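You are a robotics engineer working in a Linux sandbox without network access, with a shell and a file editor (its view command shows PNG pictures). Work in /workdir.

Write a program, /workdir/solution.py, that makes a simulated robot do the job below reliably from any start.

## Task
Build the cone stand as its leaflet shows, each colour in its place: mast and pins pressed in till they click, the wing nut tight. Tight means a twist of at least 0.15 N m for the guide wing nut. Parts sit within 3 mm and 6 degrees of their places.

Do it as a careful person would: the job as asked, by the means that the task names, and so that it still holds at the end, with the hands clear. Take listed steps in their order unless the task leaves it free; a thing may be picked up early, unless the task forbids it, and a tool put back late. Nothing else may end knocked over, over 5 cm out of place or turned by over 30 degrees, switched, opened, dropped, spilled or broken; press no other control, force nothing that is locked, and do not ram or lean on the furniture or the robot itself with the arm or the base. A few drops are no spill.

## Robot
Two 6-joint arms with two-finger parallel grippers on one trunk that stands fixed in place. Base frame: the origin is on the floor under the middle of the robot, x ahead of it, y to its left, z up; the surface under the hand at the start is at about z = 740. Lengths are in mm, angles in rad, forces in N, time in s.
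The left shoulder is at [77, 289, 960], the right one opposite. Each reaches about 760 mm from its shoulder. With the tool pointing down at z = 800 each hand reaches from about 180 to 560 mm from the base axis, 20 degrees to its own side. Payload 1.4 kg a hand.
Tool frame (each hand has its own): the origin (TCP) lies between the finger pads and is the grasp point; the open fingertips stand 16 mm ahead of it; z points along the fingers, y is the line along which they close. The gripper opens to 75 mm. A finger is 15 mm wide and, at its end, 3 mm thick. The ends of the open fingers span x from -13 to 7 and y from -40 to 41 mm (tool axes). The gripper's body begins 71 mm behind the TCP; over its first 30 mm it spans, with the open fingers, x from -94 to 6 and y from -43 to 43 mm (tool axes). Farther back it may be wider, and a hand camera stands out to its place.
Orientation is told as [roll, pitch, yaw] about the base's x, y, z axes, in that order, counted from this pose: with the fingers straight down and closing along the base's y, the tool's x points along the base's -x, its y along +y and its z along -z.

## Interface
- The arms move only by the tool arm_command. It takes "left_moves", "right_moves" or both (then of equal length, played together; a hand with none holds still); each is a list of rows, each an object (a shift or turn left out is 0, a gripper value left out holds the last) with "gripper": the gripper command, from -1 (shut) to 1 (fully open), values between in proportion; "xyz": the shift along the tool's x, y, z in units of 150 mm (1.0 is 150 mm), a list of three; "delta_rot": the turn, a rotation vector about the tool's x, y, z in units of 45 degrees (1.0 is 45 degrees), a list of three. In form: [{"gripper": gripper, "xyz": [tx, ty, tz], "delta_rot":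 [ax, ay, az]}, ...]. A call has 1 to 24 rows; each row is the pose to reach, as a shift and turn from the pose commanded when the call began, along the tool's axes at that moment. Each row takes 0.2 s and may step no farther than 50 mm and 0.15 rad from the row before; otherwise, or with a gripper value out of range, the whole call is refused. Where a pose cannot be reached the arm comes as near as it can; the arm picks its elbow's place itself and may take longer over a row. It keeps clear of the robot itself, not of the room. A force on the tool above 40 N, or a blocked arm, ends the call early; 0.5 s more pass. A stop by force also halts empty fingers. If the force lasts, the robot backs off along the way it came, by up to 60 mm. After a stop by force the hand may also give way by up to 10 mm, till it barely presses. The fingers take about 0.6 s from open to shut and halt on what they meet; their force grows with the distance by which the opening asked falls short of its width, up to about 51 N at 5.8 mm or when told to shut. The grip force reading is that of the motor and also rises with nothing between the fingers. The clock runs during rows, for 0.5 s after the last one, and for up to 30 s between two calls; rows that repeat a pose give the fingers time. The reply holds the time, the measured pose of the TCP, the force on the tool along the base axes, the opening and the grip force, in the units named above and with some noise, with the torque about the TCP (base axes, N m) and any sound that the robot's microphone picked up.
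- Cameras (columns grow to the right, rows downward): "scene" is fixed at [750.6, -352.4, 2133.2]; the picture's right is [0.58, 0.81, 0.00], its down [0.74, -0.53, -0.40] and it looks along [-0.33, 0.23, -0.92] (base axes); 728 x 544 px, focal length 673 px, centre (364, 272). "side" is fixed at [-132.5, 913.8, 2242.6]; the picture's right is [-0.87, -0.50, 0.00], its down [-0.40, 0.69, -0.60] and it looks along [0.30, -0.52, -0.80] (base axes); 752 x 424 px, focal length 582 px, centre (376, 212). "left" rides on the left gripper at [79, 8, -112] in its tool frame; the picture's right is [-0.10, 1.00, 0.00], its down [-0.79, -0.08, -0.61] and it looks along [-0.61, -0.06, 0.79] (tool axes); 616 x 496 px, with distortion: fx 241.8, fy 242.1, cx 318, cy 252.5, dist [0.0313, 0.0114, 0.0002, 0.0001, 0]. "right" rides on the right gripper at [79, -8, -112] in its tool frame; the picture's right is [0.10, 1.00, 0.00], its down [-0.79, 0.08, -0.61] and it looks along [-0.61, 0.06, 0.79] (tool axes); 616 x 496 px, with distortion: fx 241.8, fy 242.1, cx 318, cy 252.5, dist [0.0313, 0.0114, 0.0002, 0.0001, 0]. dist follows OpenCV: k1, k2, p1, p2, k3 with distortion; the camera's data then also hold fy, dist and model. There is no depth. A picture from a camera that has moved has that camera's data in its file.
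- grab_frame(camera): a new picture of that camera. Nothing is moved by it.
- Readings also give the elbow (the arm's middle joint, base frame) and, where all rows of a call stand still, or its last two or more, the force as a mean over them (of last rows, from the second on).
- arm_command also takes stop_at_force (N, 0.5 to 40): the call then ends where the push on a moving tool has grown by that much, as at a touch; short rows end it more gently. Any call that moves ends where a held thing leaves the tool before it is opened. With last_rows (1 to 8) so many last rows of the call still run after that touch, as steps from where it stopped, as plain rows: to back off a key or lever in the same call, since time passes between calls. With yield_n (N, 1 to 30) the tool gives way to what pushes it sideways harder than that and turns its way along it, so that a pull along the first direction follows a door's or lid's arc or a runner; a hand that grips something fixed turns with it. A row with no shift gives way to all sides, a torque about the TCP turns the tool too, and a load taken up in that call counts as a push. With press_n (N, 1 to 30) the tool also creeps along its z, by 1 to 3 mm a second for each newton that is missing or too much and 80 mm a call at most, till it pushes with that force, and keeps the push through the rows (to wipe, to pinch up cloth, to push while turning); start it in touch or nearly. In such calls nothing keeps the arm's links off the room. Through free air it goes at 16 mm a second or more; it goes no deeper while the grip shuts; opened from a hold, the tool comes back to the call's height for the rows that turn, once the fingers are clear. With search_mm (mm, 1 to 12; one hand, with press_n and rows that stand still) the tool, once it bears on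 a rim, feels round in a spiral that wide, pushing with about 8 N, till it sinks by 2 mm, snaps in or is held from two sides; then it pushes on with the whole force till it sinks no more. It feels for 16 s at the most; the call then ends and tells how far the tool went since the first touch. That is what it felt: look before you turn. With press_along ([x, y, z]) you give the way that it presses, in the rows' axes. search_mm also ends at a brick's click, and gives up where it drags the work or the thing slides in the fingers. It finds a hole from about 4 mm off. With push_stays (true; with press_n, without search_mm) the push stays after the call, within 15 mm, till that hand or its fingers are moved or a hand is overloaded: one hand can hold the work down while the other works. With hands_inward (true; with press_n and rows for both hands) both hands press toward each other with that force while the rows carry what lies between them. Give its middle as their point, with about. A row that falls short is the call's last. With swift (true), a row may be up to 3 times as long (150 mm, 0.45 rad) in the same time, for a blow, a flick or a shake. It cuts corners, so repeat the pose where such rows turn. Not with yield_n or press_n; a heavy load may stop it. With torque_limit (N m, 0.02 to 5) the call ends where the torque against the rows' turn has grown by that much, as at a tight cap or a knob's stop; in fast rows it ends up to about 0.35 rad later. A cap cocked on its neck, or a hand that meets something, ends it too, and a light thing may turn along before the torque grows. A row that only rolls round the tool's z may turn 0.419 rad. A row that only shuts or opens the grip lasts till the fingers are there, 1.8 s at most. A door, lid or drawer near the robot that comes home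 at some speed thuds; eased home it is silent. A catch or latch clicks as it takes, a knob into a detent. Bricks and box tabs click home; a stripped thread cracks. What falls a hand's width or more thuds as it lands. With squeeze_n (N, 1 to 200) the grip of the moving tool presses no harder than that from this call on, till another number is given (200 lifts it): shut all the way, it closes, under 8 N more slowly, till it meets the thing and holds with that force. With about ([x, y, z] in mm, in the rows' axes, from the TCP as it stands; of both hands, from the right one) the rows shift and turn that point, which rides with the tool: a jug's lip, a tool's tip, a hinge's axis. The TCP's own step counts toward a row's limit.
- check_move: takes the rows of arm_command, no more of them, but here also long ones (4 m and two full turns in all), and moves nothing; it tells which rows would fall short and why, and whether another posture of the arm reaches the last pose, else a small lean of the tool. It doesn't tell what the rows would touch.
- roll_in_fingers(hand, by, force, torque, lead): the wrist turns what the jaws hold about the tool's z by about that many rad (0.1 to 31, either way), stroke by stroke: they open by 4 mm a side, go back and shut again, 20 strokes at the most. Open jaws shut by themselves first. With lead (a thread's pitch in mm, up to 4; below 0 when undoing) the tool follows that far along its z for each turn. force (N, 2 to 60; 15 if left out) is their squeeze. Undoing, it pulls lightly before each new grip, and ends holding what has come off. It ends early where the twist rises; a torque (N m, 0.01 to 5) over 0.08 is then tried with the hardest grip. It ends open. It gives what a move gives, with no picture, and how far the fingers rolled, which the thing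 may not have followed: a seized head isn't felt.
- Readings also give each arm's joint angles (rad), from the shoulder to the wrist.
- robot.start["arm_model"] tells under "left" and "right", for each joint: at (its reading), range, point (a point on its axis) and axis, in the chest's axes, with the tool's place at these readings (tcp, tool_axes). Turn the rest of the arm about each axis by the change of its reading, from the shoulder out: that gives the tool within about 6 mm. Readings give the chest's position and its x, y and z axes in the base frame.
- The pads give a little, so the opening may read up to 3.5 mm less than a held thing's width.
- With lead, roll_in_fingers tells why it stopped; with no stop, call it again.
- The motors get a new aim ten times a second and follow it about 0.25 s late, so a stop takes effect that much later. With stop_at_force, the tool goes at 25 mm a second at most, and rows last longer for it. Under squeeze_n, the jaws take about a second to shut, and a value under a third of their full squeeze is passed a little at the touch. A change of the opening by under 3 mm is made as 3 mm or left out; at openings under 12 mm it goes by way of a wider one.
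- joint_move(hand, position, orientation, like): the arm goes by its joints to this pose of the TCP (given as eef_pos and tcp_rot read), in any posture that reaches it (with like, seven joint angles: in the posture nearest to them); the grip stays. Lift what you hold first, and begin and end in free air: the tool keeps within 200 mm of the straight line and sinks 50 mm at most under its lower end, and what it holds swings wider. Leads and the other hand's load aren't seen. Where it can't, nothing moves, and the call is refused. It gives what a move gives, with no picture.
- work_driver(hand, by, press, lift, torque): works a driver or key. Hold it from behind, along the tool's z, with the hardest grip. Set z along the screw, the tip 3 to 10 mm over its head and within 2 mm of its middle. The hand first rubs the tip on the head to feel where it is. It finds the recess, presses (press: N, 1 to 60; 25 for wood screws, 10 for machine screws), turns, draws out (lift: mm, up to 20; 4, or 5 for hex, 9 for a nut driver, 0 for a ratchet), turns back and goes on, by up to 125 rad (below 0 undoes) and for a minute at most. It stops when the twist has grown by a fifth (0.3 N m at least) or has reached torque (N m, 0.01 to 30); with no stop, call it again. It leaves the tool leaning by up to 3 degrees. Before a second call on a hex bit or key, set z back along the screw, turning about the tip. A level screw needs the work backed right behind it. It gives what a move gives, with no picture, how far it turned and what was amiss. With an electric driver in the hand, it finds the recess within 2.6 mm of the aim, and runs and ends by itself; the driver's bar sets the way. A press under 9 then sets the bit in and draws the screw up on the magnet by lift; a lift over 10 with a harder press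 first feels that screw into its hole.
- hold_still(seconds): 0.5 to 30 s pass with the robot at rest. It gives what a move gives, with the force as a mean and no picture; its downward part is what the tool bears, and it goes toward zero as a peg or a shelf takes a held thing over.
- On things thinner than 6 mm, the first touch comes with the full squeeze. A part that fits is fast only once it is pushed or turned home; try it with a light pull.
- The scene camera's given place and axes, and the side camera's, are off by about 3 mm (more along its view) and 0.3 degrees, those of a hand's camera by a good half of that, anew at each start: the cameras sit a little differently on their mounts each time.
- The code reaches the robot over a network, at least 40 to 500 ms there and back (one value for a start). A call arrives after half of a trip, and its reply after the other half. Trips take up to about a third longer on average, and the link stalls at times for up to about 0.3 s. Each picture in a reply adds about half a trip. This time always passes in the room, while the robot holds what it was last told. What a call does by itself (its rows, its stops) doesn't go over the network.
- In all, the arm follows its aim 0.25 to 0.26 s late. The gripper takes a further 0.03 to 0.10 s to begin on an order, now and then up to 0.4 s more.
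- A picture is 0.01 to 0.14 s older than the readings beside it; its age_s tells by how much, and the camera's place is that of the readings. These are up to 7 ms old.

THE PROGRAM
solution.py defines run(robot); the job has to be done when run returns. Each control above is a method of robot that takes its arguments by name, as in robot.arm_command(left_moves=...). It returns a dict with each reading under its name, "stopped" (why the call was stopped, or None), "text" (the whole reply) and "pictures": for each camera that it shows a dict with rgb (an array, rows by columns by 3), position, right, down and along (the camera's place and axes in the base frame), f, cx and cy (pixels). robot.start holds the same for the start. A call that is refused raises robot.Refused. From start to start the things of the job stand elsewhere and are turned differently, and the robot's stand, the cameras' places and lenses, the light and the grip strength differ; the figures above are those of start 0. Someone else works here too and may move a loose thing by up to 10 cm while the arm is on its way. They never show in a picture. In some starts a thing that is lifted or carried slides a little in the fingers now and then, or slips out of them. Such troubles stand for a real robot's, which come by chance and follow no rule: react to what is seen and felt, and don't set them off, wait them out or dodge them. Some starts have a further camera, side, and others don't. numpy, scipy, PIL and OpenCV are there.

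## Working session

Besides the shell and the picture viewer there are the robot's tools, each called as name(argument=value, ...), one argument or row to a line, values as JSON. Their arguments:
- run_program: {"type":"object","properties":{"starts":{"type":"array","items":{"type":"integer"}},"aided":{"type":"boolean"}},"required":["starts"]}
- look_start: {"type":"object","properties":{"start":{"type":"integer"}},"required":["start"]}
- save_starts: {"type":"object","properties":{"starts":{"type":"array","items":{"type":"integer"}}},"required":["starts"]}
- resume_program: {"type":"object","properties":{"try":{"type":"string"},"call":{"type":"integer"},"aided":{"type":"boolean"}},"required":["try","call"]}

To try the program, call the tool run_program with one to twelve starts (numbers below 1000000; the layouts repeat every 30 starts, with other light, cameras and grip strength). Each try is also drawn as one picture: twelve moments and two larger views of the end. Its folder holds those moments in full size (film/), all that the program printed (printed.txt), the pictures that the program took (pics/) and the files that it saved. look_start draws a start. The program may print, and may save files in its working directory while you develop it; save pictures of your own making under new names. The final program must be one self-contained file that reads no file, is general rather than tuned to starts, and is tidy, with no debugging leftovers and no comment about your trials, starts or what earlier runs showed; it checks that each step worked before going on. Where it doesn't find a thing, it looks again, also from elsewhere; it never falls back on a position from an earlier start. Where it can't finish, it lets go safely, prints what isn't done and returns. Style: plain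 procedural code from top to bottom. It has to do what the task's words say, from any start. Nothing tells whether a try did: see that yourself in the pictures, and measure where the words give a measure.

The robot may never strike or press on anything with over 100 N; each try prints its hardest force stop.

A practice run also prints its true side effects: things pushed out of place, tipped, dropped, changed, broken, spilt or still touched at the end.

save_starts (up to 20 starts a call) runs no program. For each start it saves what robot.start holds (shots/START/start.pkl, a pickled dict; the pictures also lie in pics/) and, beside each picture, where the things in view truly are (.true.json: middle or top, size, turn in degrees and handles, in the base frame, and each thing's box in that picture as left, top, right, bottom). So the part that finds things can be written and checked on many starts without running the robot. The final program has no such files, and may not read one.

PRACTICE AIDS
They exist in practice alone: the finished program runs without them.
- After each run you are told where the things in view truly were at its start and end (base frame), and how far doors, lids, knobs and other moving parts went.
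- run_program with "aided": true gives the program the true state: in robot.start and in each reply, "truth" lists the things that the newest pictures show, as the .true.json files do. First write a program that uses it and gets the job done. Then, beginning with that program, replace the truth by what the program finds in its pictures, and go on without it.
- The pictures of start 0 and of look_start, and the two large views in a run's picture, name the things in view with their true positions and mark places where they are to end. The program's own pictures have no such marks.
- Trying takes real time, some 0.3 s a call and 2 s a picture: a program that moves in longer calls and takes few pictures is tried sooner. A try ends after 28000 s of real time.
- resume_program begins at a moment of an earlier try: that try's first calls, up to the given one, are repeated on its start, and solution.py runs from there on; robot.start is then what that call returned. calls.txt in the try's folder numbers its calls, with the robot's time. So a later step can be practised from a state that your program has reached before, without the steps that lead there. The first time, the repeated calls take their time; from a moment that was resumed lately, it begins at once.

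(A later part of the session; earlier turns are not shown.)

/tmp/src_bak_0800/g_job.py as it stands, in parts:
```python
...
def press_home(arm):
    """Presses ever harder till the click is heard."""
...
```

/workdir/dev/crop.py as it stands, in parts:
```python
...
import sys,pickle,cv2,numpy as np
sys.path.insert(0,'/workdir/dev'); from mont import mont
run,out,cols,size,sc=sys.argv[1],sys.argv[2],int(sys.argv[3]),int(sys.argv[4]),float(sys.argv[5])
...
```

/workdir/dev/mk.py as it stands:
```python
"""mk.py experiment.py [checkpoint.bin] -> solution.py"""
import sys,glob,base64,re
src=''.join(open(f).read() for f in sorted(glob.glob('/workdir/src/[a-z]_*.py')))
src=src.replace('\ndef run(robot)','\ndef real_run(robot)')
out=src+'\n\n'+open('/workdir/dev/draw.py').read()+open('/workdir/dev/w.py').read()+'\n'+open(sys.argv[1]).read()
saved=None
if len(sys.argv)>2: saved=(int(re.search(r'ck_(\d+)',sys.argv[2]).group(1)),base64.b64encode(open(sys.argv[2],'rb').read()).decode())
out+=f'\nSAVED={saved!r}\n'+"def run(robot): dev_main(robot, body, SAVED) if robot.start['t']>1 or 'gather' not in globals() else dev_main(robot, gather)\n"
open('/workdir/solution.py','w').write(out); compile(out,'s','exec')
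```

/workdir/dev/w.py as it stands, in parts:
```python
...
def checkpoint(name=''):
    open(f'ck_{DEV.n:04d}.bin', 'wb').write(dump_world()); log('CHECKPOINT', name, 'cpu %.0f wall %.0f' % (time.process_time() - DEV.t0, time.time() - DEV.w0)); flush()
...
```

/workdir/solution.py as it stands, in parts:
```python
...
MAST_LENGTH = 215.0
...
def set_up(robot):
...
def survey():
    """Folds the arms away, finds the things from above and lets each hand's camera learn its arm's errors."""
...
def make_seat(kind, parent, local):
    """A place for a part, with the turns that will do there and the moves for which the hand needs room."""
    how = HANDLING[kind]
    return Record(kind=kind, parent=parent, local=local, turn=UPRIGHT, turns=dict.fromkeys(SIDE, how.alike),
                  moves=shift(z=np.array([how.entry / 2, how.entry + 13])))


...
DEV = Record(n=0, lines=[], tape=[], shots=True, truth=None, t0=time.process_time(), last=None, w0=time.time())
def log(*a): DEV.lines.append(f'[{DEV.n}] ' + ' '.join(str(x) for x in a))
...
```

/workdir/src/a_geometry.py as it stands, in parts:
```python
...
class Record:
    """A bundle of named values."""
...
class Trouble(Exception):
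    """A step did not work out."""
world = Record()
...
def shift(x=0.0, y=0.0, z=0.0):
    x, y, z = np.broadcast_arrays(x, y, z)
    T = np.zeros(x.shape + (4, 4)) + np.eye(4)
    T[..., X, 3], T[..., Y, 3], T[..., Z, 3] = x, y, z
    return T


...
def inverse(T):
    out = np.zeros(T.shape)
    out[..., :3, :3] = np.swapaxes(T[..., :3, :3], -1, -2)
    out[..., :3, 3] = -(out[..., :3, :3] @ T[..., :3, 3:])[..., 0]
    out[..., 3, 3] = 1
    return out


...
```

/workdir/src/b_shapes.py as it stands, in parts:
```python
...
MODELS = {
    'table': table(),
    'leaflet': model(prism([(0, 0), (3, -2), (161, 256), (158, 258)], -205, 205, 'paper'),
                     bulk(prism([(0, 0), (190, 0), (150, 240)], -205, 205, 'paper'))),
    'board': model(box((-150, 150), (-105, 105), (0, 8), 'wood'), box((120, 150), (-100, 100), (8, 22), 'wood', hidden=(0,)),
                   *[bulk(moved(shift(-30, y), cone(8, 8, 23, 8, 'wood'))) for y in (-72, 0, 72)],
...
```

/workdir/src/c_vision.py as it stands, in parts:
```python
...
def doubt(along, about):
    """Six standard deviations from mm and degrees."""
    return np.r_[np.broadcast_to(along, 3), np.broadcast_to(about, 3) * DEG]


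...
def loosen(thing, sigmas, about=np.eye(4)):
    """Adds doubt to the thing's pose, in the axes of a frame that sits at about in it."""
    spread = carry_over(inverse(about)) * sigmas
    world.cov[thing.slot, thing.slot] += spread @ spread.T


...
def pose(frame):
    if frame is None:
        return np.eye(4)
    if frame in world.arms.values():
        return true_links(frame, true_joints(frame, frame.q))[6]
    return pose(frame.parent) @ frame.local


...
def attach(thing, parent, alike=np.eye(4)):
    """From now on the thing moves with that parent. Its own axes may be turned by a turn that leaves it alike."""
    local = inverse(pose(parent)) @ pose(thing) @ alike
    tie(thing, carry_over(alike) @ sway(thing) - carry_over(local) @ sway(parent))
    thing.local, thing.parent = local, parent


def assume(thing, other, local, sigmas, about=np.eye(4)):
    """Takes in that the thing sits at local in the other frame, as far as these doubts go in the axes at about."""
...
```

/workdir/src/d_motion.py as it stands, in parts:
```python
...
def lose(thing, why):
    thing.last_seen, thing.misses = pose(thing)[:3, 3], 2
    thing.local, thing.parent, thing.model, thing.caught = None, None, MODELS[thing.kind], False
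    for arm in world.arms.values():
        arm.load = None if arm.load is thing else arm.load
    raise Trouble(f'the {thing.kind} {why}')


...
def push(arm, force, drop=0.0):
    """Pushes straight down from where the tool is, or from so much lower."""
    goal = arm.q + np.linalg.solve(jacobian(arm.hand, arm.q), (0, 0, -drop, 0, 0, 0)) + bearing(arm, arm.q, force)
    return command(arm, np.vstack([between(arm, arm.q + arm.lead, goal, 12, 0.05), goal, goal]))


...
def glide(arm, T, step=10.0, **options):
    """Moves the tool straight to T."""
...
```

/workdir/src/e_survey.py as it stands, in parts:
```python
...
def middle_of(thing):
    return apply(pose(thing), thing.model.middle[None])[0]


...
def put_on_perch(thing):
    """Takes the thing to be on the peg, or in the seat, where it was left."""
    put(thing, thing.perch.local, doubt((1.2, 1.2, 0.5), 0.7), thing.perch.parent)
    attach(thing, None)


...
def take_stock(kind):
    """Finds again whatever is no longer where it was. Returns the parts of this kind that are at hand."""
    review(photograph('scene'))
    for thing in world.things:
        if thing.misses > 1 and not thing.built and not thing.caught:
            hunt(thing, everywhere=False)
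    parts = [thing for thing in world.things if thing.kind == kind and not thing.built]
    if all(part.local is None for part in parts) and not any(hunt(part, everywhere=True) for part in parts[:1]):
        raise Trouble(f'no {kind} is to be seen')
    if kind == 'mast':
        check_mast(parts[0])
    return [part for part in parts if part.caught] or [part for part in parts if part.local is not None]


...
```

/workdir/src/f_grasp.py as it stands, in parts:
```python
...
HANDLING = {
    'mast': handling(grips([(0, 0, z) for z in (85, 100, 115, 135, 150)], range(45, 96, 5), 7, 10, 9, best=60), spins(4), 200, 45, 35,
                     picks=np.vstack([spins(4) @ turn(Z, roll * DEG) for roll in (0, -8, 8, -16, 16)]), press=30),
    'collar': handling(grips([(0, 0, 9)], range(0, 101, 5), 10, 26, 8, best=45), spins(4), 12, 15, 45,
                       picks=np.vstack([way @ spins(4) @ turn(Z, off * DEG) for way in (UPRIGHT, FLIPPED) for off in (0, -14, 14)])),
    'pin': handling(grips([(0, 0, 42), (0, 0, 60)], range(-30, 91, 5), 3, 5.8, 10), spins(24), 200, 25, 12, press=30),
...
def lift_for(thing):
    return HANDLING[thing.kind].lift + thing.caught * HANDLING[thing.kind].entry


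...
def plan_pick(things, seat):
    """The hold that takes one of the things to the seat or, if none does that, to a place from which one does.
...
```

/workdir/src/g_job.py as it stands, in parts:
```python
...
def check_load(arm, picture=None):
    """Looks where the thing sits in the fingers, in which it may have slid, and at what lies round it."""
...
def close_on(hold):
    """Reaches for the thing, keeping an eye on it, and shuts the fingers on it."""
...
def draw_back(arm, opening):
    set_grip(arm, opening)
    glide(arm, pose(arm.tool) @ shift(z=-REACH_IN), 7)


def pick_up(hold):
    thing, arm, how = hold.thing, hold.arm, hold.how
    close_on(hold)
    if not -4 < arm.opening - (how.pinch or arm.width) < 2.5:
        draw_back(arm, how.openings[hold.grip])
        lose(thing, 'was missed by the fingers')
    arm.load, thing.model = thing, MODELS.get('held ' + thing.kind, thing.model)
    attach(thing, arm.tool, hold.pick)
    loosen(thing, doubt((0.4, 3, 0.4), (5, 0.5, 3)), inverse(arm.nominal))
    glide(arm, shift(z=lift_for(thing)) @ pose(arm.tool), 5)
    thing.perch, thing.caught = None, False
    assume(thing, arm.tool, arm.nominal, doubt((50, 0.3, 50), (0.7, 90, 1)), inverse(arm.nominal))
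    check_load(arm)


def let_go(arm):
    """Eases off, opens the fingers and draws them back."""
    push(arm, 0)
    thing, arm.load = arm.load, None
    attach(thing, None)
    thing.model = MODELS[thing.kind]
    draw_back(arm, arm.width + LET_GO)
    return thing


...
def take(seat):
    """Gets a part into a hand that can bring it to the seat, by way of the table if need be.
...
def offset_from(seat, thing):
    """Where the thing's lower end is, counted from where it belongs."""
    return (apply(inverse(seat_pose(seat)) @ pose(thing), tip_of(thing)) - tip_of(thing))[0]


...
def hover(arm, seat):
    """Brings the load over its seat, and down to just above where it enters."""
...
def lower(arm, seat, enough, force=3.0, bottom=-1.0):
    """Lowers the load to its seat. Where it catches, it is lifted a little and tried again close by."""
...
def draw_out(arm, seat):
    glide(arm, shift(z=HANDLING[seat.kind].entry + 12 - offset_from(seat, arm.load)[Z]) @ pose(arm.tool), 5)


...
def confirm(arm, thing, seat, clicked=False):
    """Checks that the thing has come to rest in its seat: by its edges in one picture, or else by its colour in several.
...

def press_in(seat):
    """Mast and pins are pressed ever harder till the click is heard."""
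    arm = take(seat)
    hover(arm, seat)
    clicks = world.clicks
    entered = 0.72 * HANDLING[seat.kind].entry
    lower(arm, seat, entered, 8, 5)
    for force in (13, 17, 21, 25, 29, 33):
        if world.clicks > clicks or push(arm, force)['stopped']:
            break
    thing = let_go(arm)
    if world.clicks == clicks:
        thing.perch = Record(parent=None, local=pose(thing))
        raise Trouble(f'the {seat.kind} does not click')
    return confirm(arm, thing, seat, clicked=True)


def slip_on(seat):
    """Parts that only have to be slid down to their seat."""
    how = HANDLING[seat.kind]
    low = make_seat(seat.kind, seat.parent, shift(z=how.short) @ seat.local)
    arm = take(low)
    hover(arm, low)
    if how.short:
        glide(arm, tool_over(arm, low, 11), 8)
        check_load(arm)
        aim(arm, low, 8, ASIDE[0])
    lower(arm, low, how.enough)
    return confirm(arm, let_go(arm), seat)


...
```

```bash
cd /workdir && cat > /tmp/e.py <<'E'
import sys; sys.path.insert(0,'/workdir/dev'); from sub import sub
s=open('/workdir/src/g_job.py').read()
a=s.index('def pick_up'); b=s.index('def let_go')
sub('g', s[a:b], '''def grasp(hold):
    thing, arm, how = hold.thing, hold.arm, hold.how
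    close_on(hold)
    if not -4 < arm.opening - (how.pinch or arm.width) < 2.5:
        draw_back(arm, how.openings[hold.grip])
        lose(thing, 'was missed by the fingers')
    arm.load, thing.model = thing, MODELS.get('held ' + thing.kind, thing.model)
    attach(thing, arm.tool, hold.pick)
    loosen(thing, doubt((0.4, 3, 0.4), (5, 0.5, 3)), inverse(arm.nominal))
    return arm


def pick_up(hold):
    """Lifts the thing clear, and farther if it has slid down in the fingers on the way."""
    thing, arm = hold.thing, grasp(hold)
    wanted = middle_of(thing)[Z] + lift_for(thing)
    glide(arm, shift(z=lift_for(thing)) @ pose(arm.tool), 5)
    thing.perch, thing.caught = None, False
    assume(thing, arm.tool, arm.nominal, doubt((50, 0.3, 50), (0.7, 90, 1)), inverse(arm.nominal))
    check_load(arm)
    if middle_of(thing)[Z] < wanted - 8:
        glide(arm, shift(z=wanted - middle_of(thing)[Z]) @ pose(arm.tool), 5)
        check_load(arm)


''')
a=s.index('def press_in'); b=s.index('def slip_on')
sub('g', s[a:b], '''def press_home(arm, seat, clicks):
    """Presses ever harder till one more click is heard."""
    for force in (13, 17, 21, 25, 29, 33):
        if world.clicks > clicks or push(arm, force)['stopped']:
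            break
        if world.clicks == clicks and offset_from(seat, arm.load)[Z] < -13:
            push(arm, 0)
            draw_out(arm, seat)
            check_load(arm)
            raise Trouble(f'the {seat.kind} has given way in the fingers')


def press_in(seat):
    """Mast and pins. One that does not click is left standing in its socket, and pressed again with a fresh grip."""
    arm = take(seat)
    hover(arm, seat)
    clicks = world.clicks
    lower(arm, seat, 0.72 * HANDLING[seat.kind].entry, 8, 5)
    for count in range(3):
        press_home(arm, seat, clicks)
        thing = let_go(arm)
        if world.clicks > clicks:
            return confirm(arm, thing, seat, clicked=True)
        checkpoint('no click')
        thing.perch = Record(parent=seat.parent, local=shift(z=5) @ seat.local)
        put_on_perch(thing)
        if count < 2:
            arm = grasp(plan_pick([thing], seat))
            world.variety += 0.4
    raise Trouble(f'the {seat.kind} does not click')


''')
sub('e',"    if kind == 'mast':\n","    if kind == 'mast' and not parts[0].perch:\n")
E
python3 /tmp/e.py; sed -n '/^def relocate/,/^def review/p' src/e_survey.py | grep -n perch; cat dev/w.py | head -80; cat dev/job.py
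```

```text
11:            if thing.perch and thing.perch.parent is fixture:
12:                put_on_perch(thing)


# ================================================================ development wrapper
import pickle, io, zlib, base64, time, traceback, os
np.set_printoptions(precision=2, suppress=True, linewidth=200)
class _P(pickle.Pickler):
    def persistent_id(s, o):
        if o is Record: return 'Record'
        if o is world.robot: return 'robot'
        if isinstance(o, Record):
            for k, m in MODELS.items():
                if o is m: return 'M' + k
    def reducer_override(s, o):
        return (Record, (), o.__dict__) if isinstance(o, Record) else NotImplemented
class _U(pickle.Unpickler):
    def persistent_load(s, i): return Record if i == 'Record' else s.robot if i == 'robot' else MODELS[i[1:]]
def dump_world():
    b = io.BytesIO(); _P(b).dump(world.__dict__); return zlib.compress(b.getvalue(), 1)
def load_world(data, robot):
    u = _U(io.BytesIO(zlib.decompress(data))); u.robot = robot; world.__dict__.clear(); world.__dict__.update(u.load())
DEV = Record(n=0, lines=[], tape=[], shots=True, truth=None, t0=time.process_time(), last=None, w0=time.time())
def log(*a): DEV.lines.append(f'[{DEV.n}] ' + ' '.join(str(x) for x in a))
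def checkpoint(name=''):
    open(f'ck_{DEV.n:04d}.bin', 'wb').write(dump_world()); log('CHECKPOINT', name, 'cpu %.0f wall %.0f' % (time.process_time() - DEV.t0, time.time() - DEV.w0)); flush()
def flush():
    open('log.txt', 'w').write('\n'.join(DEV.lines) + '\n')
class Spy:
    def __init__(s, r): s.r, s.start, s.Refused = r, r.start, r.Refused
    def __getattr__(s, name):
        def call(**k):
            DEV.n += 1
            if DEV.n > getattr(DEV, 'cap', 1150): raise RuntimeError('call cap')
            try: rep = getattr(s.r, name)(**k)
            except s.Refused as e:
                log('REFUSED', name, e); DEV.tape.append((name, k, str(e))); raise
            DEV.truth = rep.get('truth', DEV.truth)
            DEV.tape.append((name, k, {a: ({c: {**p, 'rgb': cv2.imencode('.png', p['rgb'], [cv2.IMWRITE_PNG_COMPRESSION, 1])[1]} for c, p in v.items()} if a == 'pictures' else v) for a, v in rep.items()}))
            if name != 'grab_frame' and 'left_eef_pos' in rep:
                DEV.last = rep
                for h in SIDE:
                    if h + '_moves' in k or k.get('hand') == h:
                        extra = [l for l in rep['text'].split('\n') if not l.startswith(('left', 'right', 'chest', 't:'))]
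                        log('   ', h[0], len(k.get(h + '_moves', ())), {a: (np.round(v, 2).tolist() if a != 'hand' else v) for a, v in k.items() if not a.endswith('_moves')} or '', 't', rep['t'], rep[h + '_eef_pos'], 'F', rep[h + '_ft_force'], 'M', rep[h + '_moment'], 'w', rep[h + '_width'], rep[h + '_finger_force'], *extra)
            return rep
        return call
_fit = fit
def fit(pictures, things=None, trial=False):
    v = _fit(pictures, things, trial)
    for p in pictures:
        if DEV.shots and not trial: cv2.imwrite(f'o{DEV.n:04d}_{p.name}.jpg', drawn(p, 1.5), [cv2.IMWRITE_JPEG_QUALITY, 85])
        if not getattr(DEV, 'keep', 0): p.sights = []
    if trial: return v
    log('  fit', '+'.join(p.name for p in pictures), ' '.join(f'{t.kind[:4]}:{q:.2f}/{a:.0f}' for t, (q, a) in v.items() if t.kind != 'finger' and (q < 0.55 or things is not None or t is getattr(world, 'work', None))))
    return v
def dev_main(robot, body, saved=None):
    spy = Spy(robot)
    try:
        if saved:
            DEV.n = saved[0]; load_world(base64.b64decode(saved[1]), spy)
        body(spy)
    except Exception:
        tb = traceback.format_exc(); print(tb[-700:]); log(tb)
    try: checkpoint('end')
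    except Exception: flush()
    pickle.dump((robot.start, saved, DEV.tape), open('tape.pkl', 'wb'))
def list_things():
    for t in world.things: log(t.kind, None if t.local is None else show(pose(t)), sig(t, world.base) if t.local is not None else '')
_do=do
def do(*s):
    DEV.k+=1
    if DEV.k<=len(world.done): return world.done[DEV.k-1]
    log('STEP',s[1]); r=_do(*s); world.done.append(r); checkpoint('done '+s[1]); return r
def body(robot):
    if not hasattr(world,'base'): set_up(robot); survey(); world.done=[]; checkpoint('survey')
    DEV.k=0; build()
```

```bash
cd /workdir && python3 - <<'E'
import sys; sys.path.insert(0,'/workdir/dev'); from sub import sub
sub('g',"    thing.built = True\n    return thing","    thing.built, thing.perch = True, None\n    return thing")
E
cat > dev/x15.py <<'E'
_do=do
def do(*s):
    DEV.k+=1
    if DEV.k<=len(world.done): return world.done[DEV.k-1]
    log('STEP',s[1]); world.variety=0; r=s[0](make_seat(s[1],s[2],shift(*s[3:]))) if s[1] in ('nut',) else _do(*s); world.done.append(r); checkpoint('done '+s[1]); return r
def body(robot):
    if not hasattr(world,'base'): set_up(robot); survey(); world.done=[]; checkpoint('survey')
    DEV.k=0; DEV.cap=480; base=world.base
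    mast=do(press_in,'mast',base,75,0,11)
    do(slip_on,'guide',mast,0,0,MAST_LENGTH); do(slip_on,'washer',mast,0,0,MAST_LENGTH+12); do(screw_on,'nut',mast,0,0,MAST_LENGTH+14)
E
python3 dev/mk.py dev/x15.py && python3 -m pyflakes solution.py 2>/dev/null | head
```

```text
(no output)
```

run_program(
  starts=[6,7,22,0,3,2],
)

```text
start 6: the program ran to its end; ended at 914 s after 466 calls; force stops 0; side effects: none; picture: runs/035_start6/film.png
truly, at the start (base frame, mm): stand base middle [573.0, 83.0, 762.0], turned -91.0 degrees; cone dish middle [381.0, 305.0, 748.0], turned 8.0 degrees; felt pad middle [465.0, -113.0, 760.0], turned 180.0 degrees; cone holder middle [735.0, -201.0, 765.0], turned 34.0 degrees; topstitch cone middle [521.0, 431.0, 798.0], turned 30.0 degrees; cone dish middle [493.0, 294.0, 748.0], turned -179.0 degrees; felt pad middle [465.0, -185.0, 760.0], turned 180.0 degrees; cone holder middle [479.0, -348.0, 765.0], turned -43.0 degrees; topstitch cone middle [638.0, 453.0, 798.0], turned -137.0 degrees; cone dish middle [617.0, 328.0, 748.0], turned 0.0 degrees; felt pad middle [465.0, -257.0, 760.0], turned 180.0 degrees; cone holder middle [552.0, -310.0, 769.0], turned 21.0 degrees; topstitch cone middle [395.0, 434.0, 798.0], turned 163.0 degrees; mast collar middle [406.0, -83.0, 755.0], turned -173.0 degrees; thread guide middle [418.0, 116.0, 758.0], turned -87.0 degrees; brass washer middle [385.0, -185.0, 758.0], turned 180.0 degrees
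truly, at the end (base frame, mm): stand base middle [573.0, 83.0, 762.0], turned -91.0 degrees; cone dish middle [381.0, 305.0, 748.0], turned 8.0 degrees; felt pad middle [465.0, -113.0, 760.0], turned 180.0 degrees; cone holder middle [735.0, -201.0, 765.0], turned 34.0 degrees; topstitch cone middle [521.0, 431.0, 798.0], turned 30.0 degrees; cone dish middle [493.0, 294.0, 748.0], turned -179.0 degrees; felt pad middle [465.0, -185.0, 760.0], turned 180.0 degrees; cone holder middle [479.0, -348.0, 765.0], turned -43.0 degrees; topstitch cone middle [638.0, 453.0, 798.0], turned -137.0 degrees; cone dish middle [617.0, 328.0, 748.0], turned 0.0 degrees; felt pad middle [465.0, -257.0, 760.0], turned 180.0 degrees; cone holder middle [552.0, -310.0, 769.0], turned 21.0 degrees; topstitch cone middle [395.0, 434.0, 798.0], turned 163.0 degrees; mast collar middle [406.0, -83.0, 755.0], turned -173.0 degrees; thread guide middle [582.0, 85.0, 973.0], turned -93.0 degrees; brass washer middle [618.0, 83.0, 980.0], turned -132.0 degrees

start 7: the program ran to its end; ended at 1226 s after 480 calls; force stops 0; side effects: none; picture: runs/035_start7/film.png
truly, at the start (base frame, mm): stand base middle [487.0, -45.0, 762.0], turned -90.0 degrees; cone dish middle [282.0, 133.0, 748.0], turned 123.0 degrees; felt pad middle [371.0, -244.0, 760.0], turned -179.0 degrees; cone holder middle [226.0, -347.0, 765.0], turned -165.0 degrees; topstitch cone middle [342.0, 296.0, 798.0], turned -138.0 degrees; cone dish middle [408.0, 172.0, 748.0], turned 172.0 degrees; felt pad middle [372.0, -316.0, 760.0], turned -179.0 degrees; cone holder middle [326.0, -464.0, 765.0], turned -103.0 degrees; topstitch cone middle [458.0, 304.0, 798.0], turned -31.0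 degrees; cone dish middle [539.0, 197.0, 748.0], turned -175.0 degrees; felt pad middle [372.0, -388.0, 760.0], turned -179.0 degrees; cone holder middle [464.0, -467.0, 765.0], turned -144.0 degrees; topstitch cone middle [251.0, 320.0, 798.0], turned 88.0 degrees; mast collar middle [253.0, -249.0, 755.0], turned -44.0 degrees; thread guide middle [335.0, -81.0, 758.0], turned -95.0 degrees; brass washer middle [292.0, -317.0, 758.0], turned -179.0 degrees
truly, at the end (base frame, mm): stand base middle [487.0, -45.0, 762.0], turned -90.0 degrees; cone dish middle [282.0, 133.0, 748.0], turned 123.0 degrees; felt pad middle [371.0, -243.0, 760.0], turned -179.0 degrees; cone holder middle [226.0, -347.0, 765.0], turned -165.0 degrees; topstitch cone middle [342.0, 296.0, 798.0], turned -138.0 degrees; cone dish middle [408.0, 172.0, 748.0], turned 172.0 degrees; felt pad middle [371.0, -315.0, 760.0], turned -179.0 degrees; cone holder middle [326.0, -464.0, 765.0], turned -103.0 degrees; topstitch cone middle [458.0, 304.0, 798.0], turned -31.0 degrees; cone dish middle [539.0, 197.0, 748.0], turned -175.0 degrees; felt pad middle [372.0, -387.0, 760.0], turned -179.0 degrees; cone holder middle [464.0, -467.0, 765.0], turned -144.0 degrees; topstitch cone middle [251.0, 320.0, 798.0], turned 88.0 degrees; mast collar middle [253.0, -249.0, 755.0], turned -44.0 degrees; thread guide middle [496.0, -45.0, 970.0], turned -90.0 degrees; brass washer middle [503.0, -44.0, 974.0], turned -114.0 degrees
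washer: the washer has caught on its way down
washer: the washer was missed by the fingers
washer: no washer is to be seen
washer: no washer is to be seen
washer: no washer is to be seen
washer: no washer is to be seen
 * thing.model.radius + 15, 2.2 * radius))
  File "solution.py", line 1540, in look_from_near
    picture = look_at(world.arms[hand], point, distance, unlike, steep)
  File "solution.py", line 1420, in look_at
    picture, = photograph(arm.hand)
               ~~~~~~~~~~^^^^^^^^^^
  File "solution.py", line 731, in photograph
    return [develop(name, world.robot.grab_frame(camera=name)['pictures'][name]) for name in names]
                          ~~~~~~~~~~~~~~~~~~~~~~^^^^^^^^^^^^^
  File "solution.py", line 2447, in call
    if DEV.n > getattr(DEV, 'cap', 1150): raise RuntimeError('call cap')
                                          ^^^^^^^^^^^^^^^^^^^^^^^^^^^^^^
RuntimeError: call cap

start 22: the program ran to its end; ended at 325 s after 154 calls; force stops 0; side effects: none; picture: runs/035_start22/film.png
truly, at the start (base frame, mm): stand base middle [588.0, -38.0, 762.0], turned -93.0 degrees; cone dish middle [375.0, 137.0, 748.0], turned 130.0 degrees; felt pad middle [465.0, -263.0, 760.0], turned 180.0 degrees; cone holder middle [552.0, -263.0, 773.0], turned 180.0 degrees; topstitch cone middle [486.0, 296.0, 798.0], turned -64.0 degrees; cone dish middle [498.0, 179.0, 748.0], turned -179.0 degrees; felt pad middle [465.0, -335.0, 760.0], turned 180.0 degrees; cone holder middle [323.0, -351.0, 769.0], turned 165.0 degrees; topstitch cone middle [716.0, 320.0, 798.0], turned -58.0 degrees; cone dish middle [608.0, 192.0, 748.0], turned -90.0 degrees; felt pad middle [465.0, -407.0, 760.0], turned 180.0 degrees; cone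 holder middle [734.0, -416.0, 765.0], turned 149.0 degrees; topstitch cone middle [381.0, 280.0, 798.0], turned 115.0 degrees; mast collar middle [567.0, -489.0, 747.0], turned -131.0 degrees; thread guide middle [432.0, -76.0, 758.0], turned -94.0 degrees; brass washer middle [385.0, -335.0, 758.0], turned 180.0 degrees
truly, at the end (base frame, mm): stand base middle [588.0, -38.0, 762.0], turned -93.0 degrees; cone dish middle [375.0, 137.0, 748.0], turned 130.0 degrees; felt pad middle [466.0, -264.0, 760.0], turned -180.0 degrees; cone holder middle [553.0, -264.0, 773.0], turned -180.0 degrees; topstitch cone middle [486.0, 296.0, 798.0], turned -64.0 degrees; cone dish middle [498.0, 179.0, 748.0], turned -179.0 degrees; felt pad middle [466.0, -336.0, 760.0], turned -180.0 degrees; cone holder middle [323.0, -352.0, 769.0], turned 164.0 degrees; topstitch cone middle [716.0, 320.0, 798.0], turned -58.0 degrees; cone dish middle [608.0, 192.0, 748.0], turned -90.0 degrees; felt pad middle [466.0, -408.0, 760.0], turned -180.0 degrees; cone holder middle [734.0, -416.0, 765.0], turned 149.0 degrees; topstitch cone middle [381.0, 280.0, 798.0], turned 115.0 degrees; mast collar middle [567.0, -489.0, 747.0], turned -131.0 degrees; thread guide middle [597.0, -38.0, 970.0], turned -93.0 degrees; brass washer middle [634.0, -41.0, 981.0], turned -114.0 degrees
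                                        ~~~~^^^^^^^^^^^^^^^^^^^^^^^^^^^^^^^^^^^^
  File "solution.py", line 2362, in screw_on
    nut = start_thread(seat)
  File "solution.py", line 2248, in start_thread
    arm = take(seat)
  File "solution.py", line 1988, in take
    pick_up(hold)
    ~~~~~~~^^^^^^
  File "solution.py", line 1948, in pick_up
    thing, arm = hold.thing, grasp(hold)
                             ~~~~~^^^^^^
  File "solution.py", line 1939, in grasp
    lose(thing, 'was missed by the fingers')
    ~~~~^^^^^^^^^^^^^^^^^^^^^^^^^^^^^^^^^^^^
  File "solution.py", line 1286, in lose
    raise Trouble(f'the {thing.kind} {why}')
<run_path>.Trouble: the nut was missed by the fingers

start 0: the program ran to its end; ended at 1081 s after 480 calls; force stops 0; side effects: cs nut is still touched; picture: runs/035_start0/film.png
truly, at the start (base frame, mm): stand base middle [431.0, -78.0, 762.0], turned -87.0 degrees; cone dish middle [235.0, 117.0, 748.0], turned 106.0 degrees; felt pad middle [313.0, -329.0, 760.0], turned 175.0 degrees; cone holder middle [568.0, -363.0, 765.0], turned -36.0 degrees; topstitch cone middle [370.0, 242.0, 798.0], turned -61.0 degrees; cone dish middle [352.0, 139.0, 748.0], turned -178.0 degrees; felt pad middle [307.0, -401.0, 760.0], turned 175.0 degrees; cone holder middle [205.0, -298.0, 773.0], turned -157.0 degrees; topstitch cone middle [570.0, 265.0, 798.0], turned -121.0 degrees; cone dish middle [471.0, 130.0, 748.0], turned 180.0 degrees; felt pad middle [300.0, -472.0, 760.0], turned 175.0 degrees; cone holder middle [201.0, -472.0, 773.0], turned 108.0 degrees; topstitch cone middle [231.0, 228.0, 798.0], turned 128.0 degrees; mast collar middle [264.0, -235.0, 747.0], turned -93.0 degrees; thread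 guide middle [289.0, -95.0, 758.0], turned -90.0 degrees; brass washer middle [227.0, -393.0, 758.0], turned 175.0 degrees
truly, at the end (base frame, mm): stand base middle [431.0, -78.0, 762.0], turned -87.0 degrees; cone dish middle [235.0, 117.0, 748.0], turned 106.0 degrees; felt pad middle [313.0, -329.0, 760.0], turned 175.0 degrees; cone holder middle [592.0, -455.0, 765.0], turned -36.0 degrees; topstitch cone middle [370.0, 242.0, 798.0], turned -61.0 degrees; cone dish middle [352.0, 139.0, 748.0], turned -178.0 degrees; felt pad middle [306.0, -401.0, 760.0], turned 175.0 degrees; cone holder middle [205.0, -298.0, 773.0], turned -157.0 degrees; topstitch cone middle [570.0, 265.0, 798.0], turned -121.0 degrees; cone dish middle [471.0, 130.0, 748.0], turned 180.0 degrees; felt pad middle [300.0, -472.0, 760.0], turned 175.0 degrees; cone holder middle [201.0, -472.0, 773.0], turned 108.0 degrees; topstitch cone middle [231.0, 228.0, 798.0], turned 128.0 degrees; mast collar middle [264.0, -235.0, 747.0], turned -93.0 degrees; thread guide middle [440.0, -76.0, 972.0], turned -90.0 degrees; brass washer middle [476.0, -76.0, 980.0], turned -82.0 degrees
ion.py", line 2313, in stroke
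    reply = play(arm, joints_at(arm, tool_at(yaws)), touching=True, torque_limit=0.15)
  File "solution.py", line 1324, in play
    reply = command(arm, np.array(commands), opening, **options)
  File "solution.py", line 1293, in command
    reply = note(world.robot.arm_command(**{arm.hand + '_moves': rows_for(arm, commands, opening)}, **options))
                 ~~~~~~~~~~~~~~~~~~~~~~~^^^^^^^^^^^^^^^^^^^^^^^^^^^^^^^^^^^^^^^^^^^^^^^^^^^^^^^^^^^^^^^^^^^^^^
  File "solution.py", line 2447, in call
    if DEV.n > getattr(DEV, 'cap', 1150): raise RuntimeError('call cap')
                                          ^^^^^^^^^^^^^^^^^^^^^^^^^^^^^^
RuntimeError: call cap

start 3: the program ran to its end; ended at 389 s after 154 calls; force stops 0; side effects: none; picture: runs/035_start3/film.png
truly, at the start (base frame, mm): stand base middle [429.0, -93.0, 762.0], turned -93.0 degrees; cone dish middle [218.0, 126.0, 748.0], turned -180.0 degrees; felt pad middle [315.0, -313.0, 760.0], turned 180.0 degrees; cone holder middle [179.0, -462.0, 770.0], turned 10.0 degrees; topstitch cone middle [405.0, 239.0, 798.0], turned -74.0 degrees; cone dish middle [328.0, 125.0, 748.0], turned -168.0 degrees; felt pad middle [315.0, -385.0, 760.0], turned 180.0 degrees; cone holder middle [290.0, -237.0, 765.0], turned -116.0 degrees; topstitch cone middle [586.0, 243.0, 798.0], turned 143.0 degrees; cone dish middle [449.0, 134.0, 748.0], turned -172.0 degrees; felt pad middle [315.0, -457.0, 760.0], turned 180.0 degrees; cone holder middle [391.0, -481.0, 773.0], turned -79.0 degrees; topstitch cone middle [281.0, 239.0, 798.0], turned 165.0 degrees; mast collar middle [629.0, -419.0, 747.0], turned -117.0 degrees; thread guide middle [279.0, -81.0, 758.0], turned -91.0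 degrees; brass washer middle [235.0, -385.0, 758.0], turned 180.0 degrees
truly, at the end (base frame, mm): stand base middle [429.0, -93.0, 762.0], turned -93.0 degrees; cone dish middle [218.0, 126.0, 748.0], turned -180.0 degrees; felt pad middle [315.0, -313.0, 760.0], turned 180.0 degrees; cone holder middle [179.0, -462.0, 770.0], turned 10.0 degrees; topstitch cone middle [405.0, 239.0, 798.0], turned -74.0 degrees; cone dish middle [328.0, 125.0, 748.0], turned -168.0 degrees; felt pad middle [315.0, -385.0, 760.0], turned 180.0 degrees; cone holder middle [290.0, -237.0, 765.0], turned -116.0 degrees; topstitch cone middle [586.0, 243.0, 798.0], turned 143.0 degrees; cone dish middle [449.0, 134.0, 748.0], turned -172.0 degrees; felt pad middle [315.0, -457.0, 760.0], turned 180.0 degrees; cone holder middle [391.0, -481.0, 773.0], turned -79.0 degrees; topstitch cone middle [281.0, 239.0, 798.0], turned 165.0 degrees; mast collar middle [629.0, -419.0, 747.0], turned -117.0 degrees; thread guide middle [438.0, -94.0, 970.0], turned -93.0 degrees; brass washer middle [474.0, -96.0, 981.0], turned -106.0 degrees
^^
  File "solution.py", line 2488, in do
    log('STEP',s[1]); world.variety=0; r=s[0](make_seat(s[1],s[2],shift(*s[3:]))) if s[1] in ('nut',) else _do(*s); world.done.append(r); checkpoint('done '+s[1]); return r
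                                         ~~~~^^^^^^^^^^^^^^^^^^^^^^^^^^^^^^^^^^^^
  File "solution.py", line 2362, in screw_on
    nut = start_thread(seat)
  File "solution.py", line 2248, in start_thread
    arm = take(seat)
  File "solution.py", line 1986, in take
    hold = plan_pick(take_stock(seat.kind), seat)
  File "solution.py", line 1858, in plan_pick
    raise Trouble(f'no way to take the {seat.kind} to its place')
<run_path>.Trouble: no way to take the nut to its place

start 2: the program ran to its end; ended at 336 s after 153 calls; force stops 0; side effects: none; picture: runs/035_start2/film.png
truly, at the start (base frame, mm): stand base middle [528.0, -34.0, 762.0], turned -87.0 degrees; cone dish middle [320.0, 174.0, 748.0], turned -103.0 degrees; felt pad middle [415.0, -263.0, 760.0], turned 180.0 degrees; cone holder middle [271.0, -319.0, 765.0], turned -61.0 degrees; topstitch cone middle [457.0, 334.0, 798.0], turned -179.0 degrees; cone dish middle [442.0, 200.0, 748.0], turned -178.0 degrees; felt pad middle [415.0, -335.0, 760.0], turned 180.0 degrees; cone holder middle [692.0, -429.0, 765.0], turned -110.0 degrees; topstitch cone middle [682.0, 193.0, 798.0], turned 68.0 degrees; cone dish middle [549.0, 246.0, 748.0], turned 90.0 degrees; felt pad middle [415.0, -407.0, 760.0], turned 180.0 degrees; cone holder middle [487.0, -251.0, 773.0], turned 163.0 degrees; topstitch cone middle [332.0, 312.0, 798.0], turned -168.0 degrees; mast collar middle [306.0, -181.0, 747.0], turned 66.0 degrees; thread guide middle [370.0, -33.0, 758.0], turned -94.0 degrees; brass washer middle [335.0, -335.0, 758.0], turned 180.0 degrees
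truly, at the end (base frame, mm): stand base middle [528.0, -34.0, 762.0], turned -87.0 degrees; cone dish middle [320.0, 174.0, 748.0], turned -103.0 degrees; felt pad middle [415.0, -263.0, 760.0], turned 180.0 degrees; cone holder middle [271.0, -319.0, 765.0], turned -61.0 degrees; topstitch cone middle [457.0, 334.0, 798.0], turned -179.0 degrees; cone dish middle [442.0, 200.0, 748.0], turned -178.0 degrees; felt pad middle [415.0, -335.0, 760.0], turned 180.0 degrees; cone holder middle [692.0, -429.0, 765.0], turned -110.0 degrees; topstitch cone middle [682.0, 193.0, 798.0], turned 68.0 degrees; cone dish middle [549.0, 246.0, 748.0], turned 90.0 degrees; felt pad middle [415.0, -407.0, 760.0], turned 180.0 degrees; cone holder middle [487.0, -251.0, 773.0], turned 163.0 degrees; topstitch cone middle [332.0, 312.0, 798.0], turned -168.0 degrees; mast collar middle [306.0, -181.0, 747.0], turned 66.0 degrees; thread guide middle [537.0, -33.0, 970.0], turned -88.0 degrees; brass washer middle [572.0, -32.0, 981.0], turned 137.0 degrees
^^
  File "solution.py", line 2488, in do
    log('STEP',s[1]); world.variety=0; r=s[0](make_seat(s[1],s[2],shift(*s[3:]))) if s[1] in ('nut',) else _do(*s); world.done.append(r); checkpoint('done '+s[1]); return r
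                                         ~~~~^^^^^^^^^^^^^^^^^^^^^^^^^^^^^^^^^^^^
  File "solution.py", line 2362, in screw_on
    nut = start_thread(seat)
  File "solution.py", line 2248, in start_thread
    arm = take(seat)
  File "solution.py", line 1986, in take
    hold = plan_pick(take_stock(seat.kind), seat)
  File "solution.py", line 1858, in plan_pick
    raise Trouble(f'no way to take the {seat.kind} to its place')
<run_path>.Trouble: no way to take the nut to its place
```

```bash
cd /workdir && for s in 6 0; do echo == $s; grep -E "STEP|PLAN|TROUBLE|PULL|STROKES|stroke|twist|CAUGHT|STOP|CHECKPOINT" runs/035_start$s/log.txt | sed -n '/STEP nut/,$p' | cut -c1-110; done; tail -5 runs/035_start6/log.txt | cut -c1-200
```

```text
== 6
[138] STEP nut
[148] PLAN nut right 17 1.9 [ 360.2 -320.4  756.9] [ 179.3  -12.2 -154.2]
[168] CHECKPOINT above nut cpu 60 wall 612
[172] CHECKPOINT aimed cpu 61 wall 644
[178] PULL 35 [ 0.26 -0.87  6.58] [ 0.09 -1.2   7.71]
[181] CHECKPOINT started cpu 61 wall 684
[181] STROKES left 0.89 57.5 [ 25. -65.]
[186] CHECKPOINT round cpu 62 wall 699
[190]    stroke w 34.3 twist 0.12 at -65 of -65 False
[196]    stroke w 12.9 twist 0.08 at -65 of -65 False
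[202]    stroke w 34.0 twist 0.06 at -65 of -65 False
[207]    stroke w 12.9 twist 0.06 at -65 of -65 False
[213]    stroke w 34.3 twist 0.04 at -65 of -65 False
[218]    stroke w 12.9 twist 0.09 at -65 of -65 False
[224]    stroke w 33.7 twist 0.04 at -65 of -65 False
[229]    stroke w 12.5 twist 0.05 at -65 of -65 False
[235]    stroke w 33.7 twist 0.07 at -65 of -65 False
[240]    stroke w 12.9 twist 0.11 at -65 of -65 False
[246]    stroke w 34.0 twist 0.06 at -65 of -65 False
[251]    stroke w 12.9 twist 0.09 at -65 of -65 False
[257]    stroke w 34.0 twist 0.08 at -65 of -65 False
[262]    stroke w 12.9 twist 0.03 at -65 of -65 False
[268]    stroke w 34.0 twist 0.06 at -65 of -65 False
[273]    stroke w 3.0 twist 0.03 at -65 of -65 False
[279]    stroke w 35.3 twist 0.08 at -65 of -65 False
[284]    stroke w 3.0 twist 0.10 at -65 of -65 False
[290]    stroke w 35.0 twist 0.06 at -65 of -65 False
[295]    stroke w 3.0 twist 0.04 at 15 of -65 stopped in row 3 (left hand): the held thing left the tool; the 
[295] CHECKPOINT stiff cpu 64 wall 1391
[297]    twist 0.06 at 14.3 of 13.8
[298]    twist 0.10 at 12.9 of 12.3
[299]    twist 0.06 at 11.4 of 10.8
[300]    twist 0.08 at 9.7 of 9.3
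[301]    twist 0.03 at 8.3 of 7.8
[302]    twist 0.07 at 6.8 of 6.3
[304]    stroke w 3.3 twist 0.07 at -65 of -65 False
[312]    stroke w 35.0 twist 0.08 at -65 of -65 False
[317]    stroke w 3.3 twist 0.10 at -65 of -65 False
[323]    stroke w 35.0 twist 0.08 at -65 of -65 False
[328]    stroke w 0.0 twist -0.02 at -54 of -65 stopped in row 17 (left hand): the held thing left the tool; t
[328] CHECKPOINT stiff cpu 65 wall 1594
[330]    twist 0.02 at -54.0 of -54.8
[331]    twist 0.11 at -55.4 of -56.3
[332]    twist 0.11 at -56.8 of -57.8
[333]    twist 0.11 at -58.6 of -59.3
[334]    twist 0.12 at -60.2 of -60.8
[335]    twist 0.14 at -61.6 of -62.3
[341]    stroke w 12.9 twist -0.06 at -2 of -65 stopped in row 6 (left hand): the held thing left the tool; th
[341] CHECKPOINT stiff cpu 65 wall 1632
[343]    twist 0.13 at -2.6 of -3.1
[344]    twist 0.13 at -4.1 of -4.6
[345]    twist 0.18 at -5.4 of -6.1
[346]    twist 0.20 at -6.8 of -7.6
[347]    twist 0.20 at -8.3 of -9.1
[348]    twist 0.18 at -9.5 of -10.6
[350]    stroke w 4.0 twist -0.08 at -25 of -65 stopped in row 4 (left hand): the held thing left the tool; th
[350] CHECKPOINT stiff cpu 65 wall 1662
[352]    twist 0.04 at -25.5 of -26.0
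[353]    twist 0.10 at -26.3 of -27.5
[354]    twist 0.15 at -27.6 of -29.0
[355]    twist 0.18 at -29.0 of -30.5
[356]    twist 0.22 at -30.1 of -32.0
[357]    twist 0.17 at -31.4 of -33.5
[359]    stroke w 0.0 twist -0.01 at -59 of -65 stopped in row 6 (left hand): the held thing left the tool; th
[359] CHECKPOINT stiff cpu 65 wall 1690
[361]    twist 0.13 at -59.6 of -59.8
[362]    twist 0.14 at -60.9 of -61.3
[363]    twist 0.13 at -62.3 of -62.8
[364]    twist 0.06 at -63.9 of -64.3
[365]    twist 0.12 at -65.5 of -65.8
[366]    twist 0.14 at -67.0 of -67.3
[373]    stroke w 0.0 twist 0.15 at -64 of -65 False
[380]    stroke w 3.0 twist 0.01 at -4 of -65 stopped in row 6 (left hand): the held thing left the tool; the 
[380] CHECKPOINT stiff cpu 66 wall 1761
[382]    twist 0.06 at -4.9 of -5.0
[383]    twist 0.05 at -6.2 of -6.5
[384]    twist 0.11 at -7.6 of -8.0
[385]    twist 0.11 at -8.9 of -9.5
[386]    twist 0.14 at -10.2 of -11.0
[387]    twist 0.15 at -11.9 of -12.5
[389]    stroke w 0.0 twist -0.05 at -47 of -65 stopped in row 8 (left hand): the held thing left the tool; th
[389] CHECKPOINT stiff cpu 66 wall 1794
[391]    twist 0.08 at -47.7 of -48.1
[392]    twist 0.06 at -49.2 of -49.6
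[393]    twist 0.13 at -50.8 of -51.1
[394]    twist 0.08 at -52.2 of -52.6
[395]    twist 0.09 at -53.9 of -54.1
[396]    twist 0.10 at -54.6 of -55.6
[398]    stroke w 0.0 twist 0.06 at -65 of -65 False
[404]    stroke w 0.0 twist 0.05 at -65 of -65 False
[412]    stroke w 0.0 twist 0.01 at -66 of -65 False
[419]    stroke w 3.0 twist 0.02 at 8 of -65 stopped in row 5 (left hand): the held thing left the tool; the c
[419] CHECKPOINT stiff cpu 66 wall 1953
[421]    twist -0.06 at 7.8 of 7.1
[422]    twist 0.02 at 6.7 of 5.6
[423]    twist 0.12 at 5.0 of 4.1
[424]    twist 0.07 at 3.5 of 2.6
[425]    twist 0.13 at 1.9 of 1.1
[426]    twist 0.11 at 0.3 of -0.4
[428]    stroke w 8.2 twist 0.05 at -66 of -65 False
[436]    stroke w 0.0 twist 0.18 at -64 of -65 False
[442]    stroke w 13.5 twist -0.10 at -12 of -65 stopped in row 9 (left hand): the torque grew by the amount a
[442] CHECKPOINT stiff cpu 67 wall 2054
[444]    twist 0.15 at -11.9 of -12.8
[445]    twist 0.18 at -13.3 of -14.3
[446]    twist 0.21 at -14.6 of -15.8
[447]    twist 0.31 at -16.0 of -17.3
[448]    twist 0.22 at -17.5 of -18.8
[449]    twist 0.32 at -19.3 of -20.3
[450]    twist 0.27 at -20.6 of -21.8
[451]    twist 0.22 at -21.9 of -23.3
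[452]    twist 0.33 at -23.3 of -24.8
[453]    twist 0.34 at -24.7 of -26.3
[454]    twist 0.27 at -26.2 of -27.8
[455]    twist 0.27 at -27.8 of -29.3
[456]    twist 0.32 at -29.5 of -30.8
[457]    twist 0.34 at -30.6 of -32.3
[458]    twist 0.33 at -32.2 of -33.8
[459]    twist 0.32 at -33.5 of -35.3
[460]    twist 0.35 at -34.8 of -36.8
[461]    twist 0.45 at -36.4 of -38.3
[461] CHECKPOINT tight cpu 67 wall 2102
[466] CHECKPOINT done nut cpu 67 wall 2111
[466] CHECKPOINT end cpu 67 wall 2111
== 0
[170] STEP nut
[196] PLAN nut right 47 3.1 [ 514.9 -395.3  757.1] [-177.1    2.8  156.9]
[206] STOP [285.4  52.  747.1] [ 90.   0. 150.]
[235] PLAN nut left 16 2.3 [296.7  60.7 764.1] [ 161.8  -18.7 -110.4]
[258] CHECKPOINT above nut cpu 125 wall 1021
[261] CHECKPOINT aimed cpu 126 wall 1042
[268] PULL 25 [-1.46  0.09  6.84] [-2.06  0.51  7.26]
[271] CHECKPOINT started cpu 126 wall 1082
[271] STROKES right 0.39 52.5 [ 80. -10.]
[275] CHECKPOINT round cpu 127 wall 1097
[280]    stroke w 13.5 twist 0.10 at -9 of -10 False
[285]    stroke w 34.8 twist 0.11 at -10 of -10 False
[291]    stroke w 3.1 twist 0.01 at 68 of -10 stopped in row 3 (right hand): the held thing left the tool; the
[291] CHECKPOINT stiff cpu 127 wall 1173
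[293]    twist 0.08 at 67.5 of 66.8
[294]    twist 0.05 at 66.2 of 65.3
[295]    twist 0.10 at 64.7 of 63.8
[296]    twist 0.11 at 63.0 of 62.3
[297]    twist 0.09 at 61.5 of 60.8
[298]    twist 0.09 at 60.2 of 59.3
[300]    stroke w 3.4 twist 0.08 at -10 of -10 False
[305]    stroke w 35.4 twist 0.06 at -10 of -10 False
[311]    stroke w 13.5 twist 0.07 at -9 of -10 False
[316]    stroke w 35.1 twist 0.10 at -9 of -10 False
[322]    stroke w 12.5 twist 0.08 at -10 of -10 False
[327]    stroke w 34.3 twist 0.08 at -9 of -10 False
[333]    stroke w 13.0 twist 0.05 at -9 of -10 False
[338]    stroke w 2.9 twist -0.03 at 50 of -10 stopped in row 7 (right hand): the held thing left the tool; th
[338] CHECKPOINT stiff cpu 128 wall 1455
[340]    twist 0.10 at 49.3 of 48.9
[341]    twist 0.07 at 48.0 of 47.4
[342]    twist 0.10 at 46.6 of 45.9
[343]    twist 0.01 at 44.8 of 44.4
[344]    twist 0.12 at 43.2 of 42.9
[345]    twist 0.07 at 41.9 of 41.4
[347]    stroke w 3.4 twist 0.10 at -10 of -10 False
[354]    stroke w 35.1 twist 0.07 at -9 of -10 False
[359]    stroke w 12.7 twist 0.11 at -9 of -10 False
[365]    stroke w 33.5 twist 0.09 at -9 of -10 False
[370]    stroke w 12.7 twist 0.07 at -9 of -10 False
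[376]    stroke w 19.0 twist 0.07 at 37 of -10 stopped in row 9 (right hand): the held thing left the tool; th
[376] CHECKPOINT stiff cpu 129 wall 1664
[378]    twist 0.11 at 37.5 of 36.8
[379]    twist 0.12 at 35.9 of 35.3
[380]    twist 0.12 at 34.3 of 33.8
[381]    twist 0.07 at 33.0 of 32.3
[382]    twist 0.10 at 31.7 of 30.8
[383]    twist 0.08 at 29.7 of 29.3
[385]    stroke w 3.4 twist 0.10 at -10 of -10 False
[390]    stroke w 35.1 twist 0.06 at -10 of -10 False
[396]    stroke w 13.0 twist 0.07 at -9 of -10 False
[401]    stroke w 18.7 twist 0.04 at 27 of -10 stopped in row 11 (right hand): the held thing left the tool; t
[401] CHECKPOINT stiff cpu 129 wall 1797
[403]    twist 0.10 at 26.8 of 26.3
[404]    twist 0.10 at 25.5 of 24.8
[405]    twist 0.12 at 23.7 of 23.3
[406]    twist 0.14 at 22.5 of 21.8
[407]    twist 0.08 at 20.9 of 20.3
[408]    twist 0.10 at 19.2 of 18.8
[410]    stroke w 3.4 twist 0.04 at -10 of -10 False
[416]    stroke w 35.1 twist 0.07 at -10 of -10 False
[421]    stroke w 13.0 twist 0.08 at -9 of -10 False
[427]    stroke w 2.9 twist -0.04 at 54 of -10 stopped in row 6 (right hand): the held thing left the tool; th
[427] CHECKPOINT stiff cpu 130 wall 1921
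[429]    twist 0.16 at 53.8 of 53.4
[430]    twist 0.09 at 52.4 of 51.9
[431]    twist 0.11 at 50.9 of 50.4
[432]    twist 0.08 at 49.5 of 48.9
[433]    twist 0.08 at 48.1 of 47.4
[434]    twist 0.08 at 46.6 of 45.9
[436]    stroke w 3.4 twist 0.14 at -10 of -10 False
[442]    stroke w 35.1 twist 0.15 at -9 of -10 False
[448]    stroke w 13.5 twist 0.09 at -9 of -10 False
[453]    stroke w 35.1 twist 0.09 at -10 of -10 False
[461]    stroke w 13.0 twist 0.11 at -9 of -10 False
[466]    stroke w 13.0 twist -0.06 at 55 of -10 stopped in row 6 (right hand): the held thing left the tool; t
[466] CHECKPOINT stiff cpu 130 wall 2131
[468]    twist 0.07 at 54.8 of 54.2
[469]    twist 0.06 at 53.2 of 52.7
[470]    twist 0.08 at 51.8 of 51.2
[471]    twist 0.06 at 50.3 of 49.7
[472]    twist 0.06 at 48.7 of 48.2
[473]    twist 0.05 at 47.3 of 46.7
[475]    stroke w 12.5 twist 0.09 at -10 of -10 False
    log('STEP',s[1]); world.variety=0; r=s[0](make_seat(s[1],s[2],shift(*s[3:]))) if s[1] in ('nut',) else _do
    tight = stroke(arm, seat, tool_at, yaws[-1])
  File "solution.py", line 2313, in stroke
[481] CHECKPOINT end cpu 131 wall 2187
[462]     l 3  t 910.9 [616.0, 89.0, 998.8] F [-0.2, -0.1, 0.0] M [-0.01, 0.02, -0.01] w 12.9 57.4 stops so far: 1
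[463]     l 1  t 911.8 [616.2, 89.2, 998.7] F [-0.6, 0.1, 0.1] M [-0.04, 0.02, -0.02] w 47.9 0.1 stops so far: 1
[464]     l 6  t 913.6 [616.3, 90.0, 1021.7] F [-4.9, 0.9, -1.3] M [-0.01, -0.08, -0.06] w 47.9 0.0 stops so far: 1
[466] CHECKPOINT done nut cpu 67 wall 2111
[466] CHECKPOINT end cpu 67 wall 2111
```

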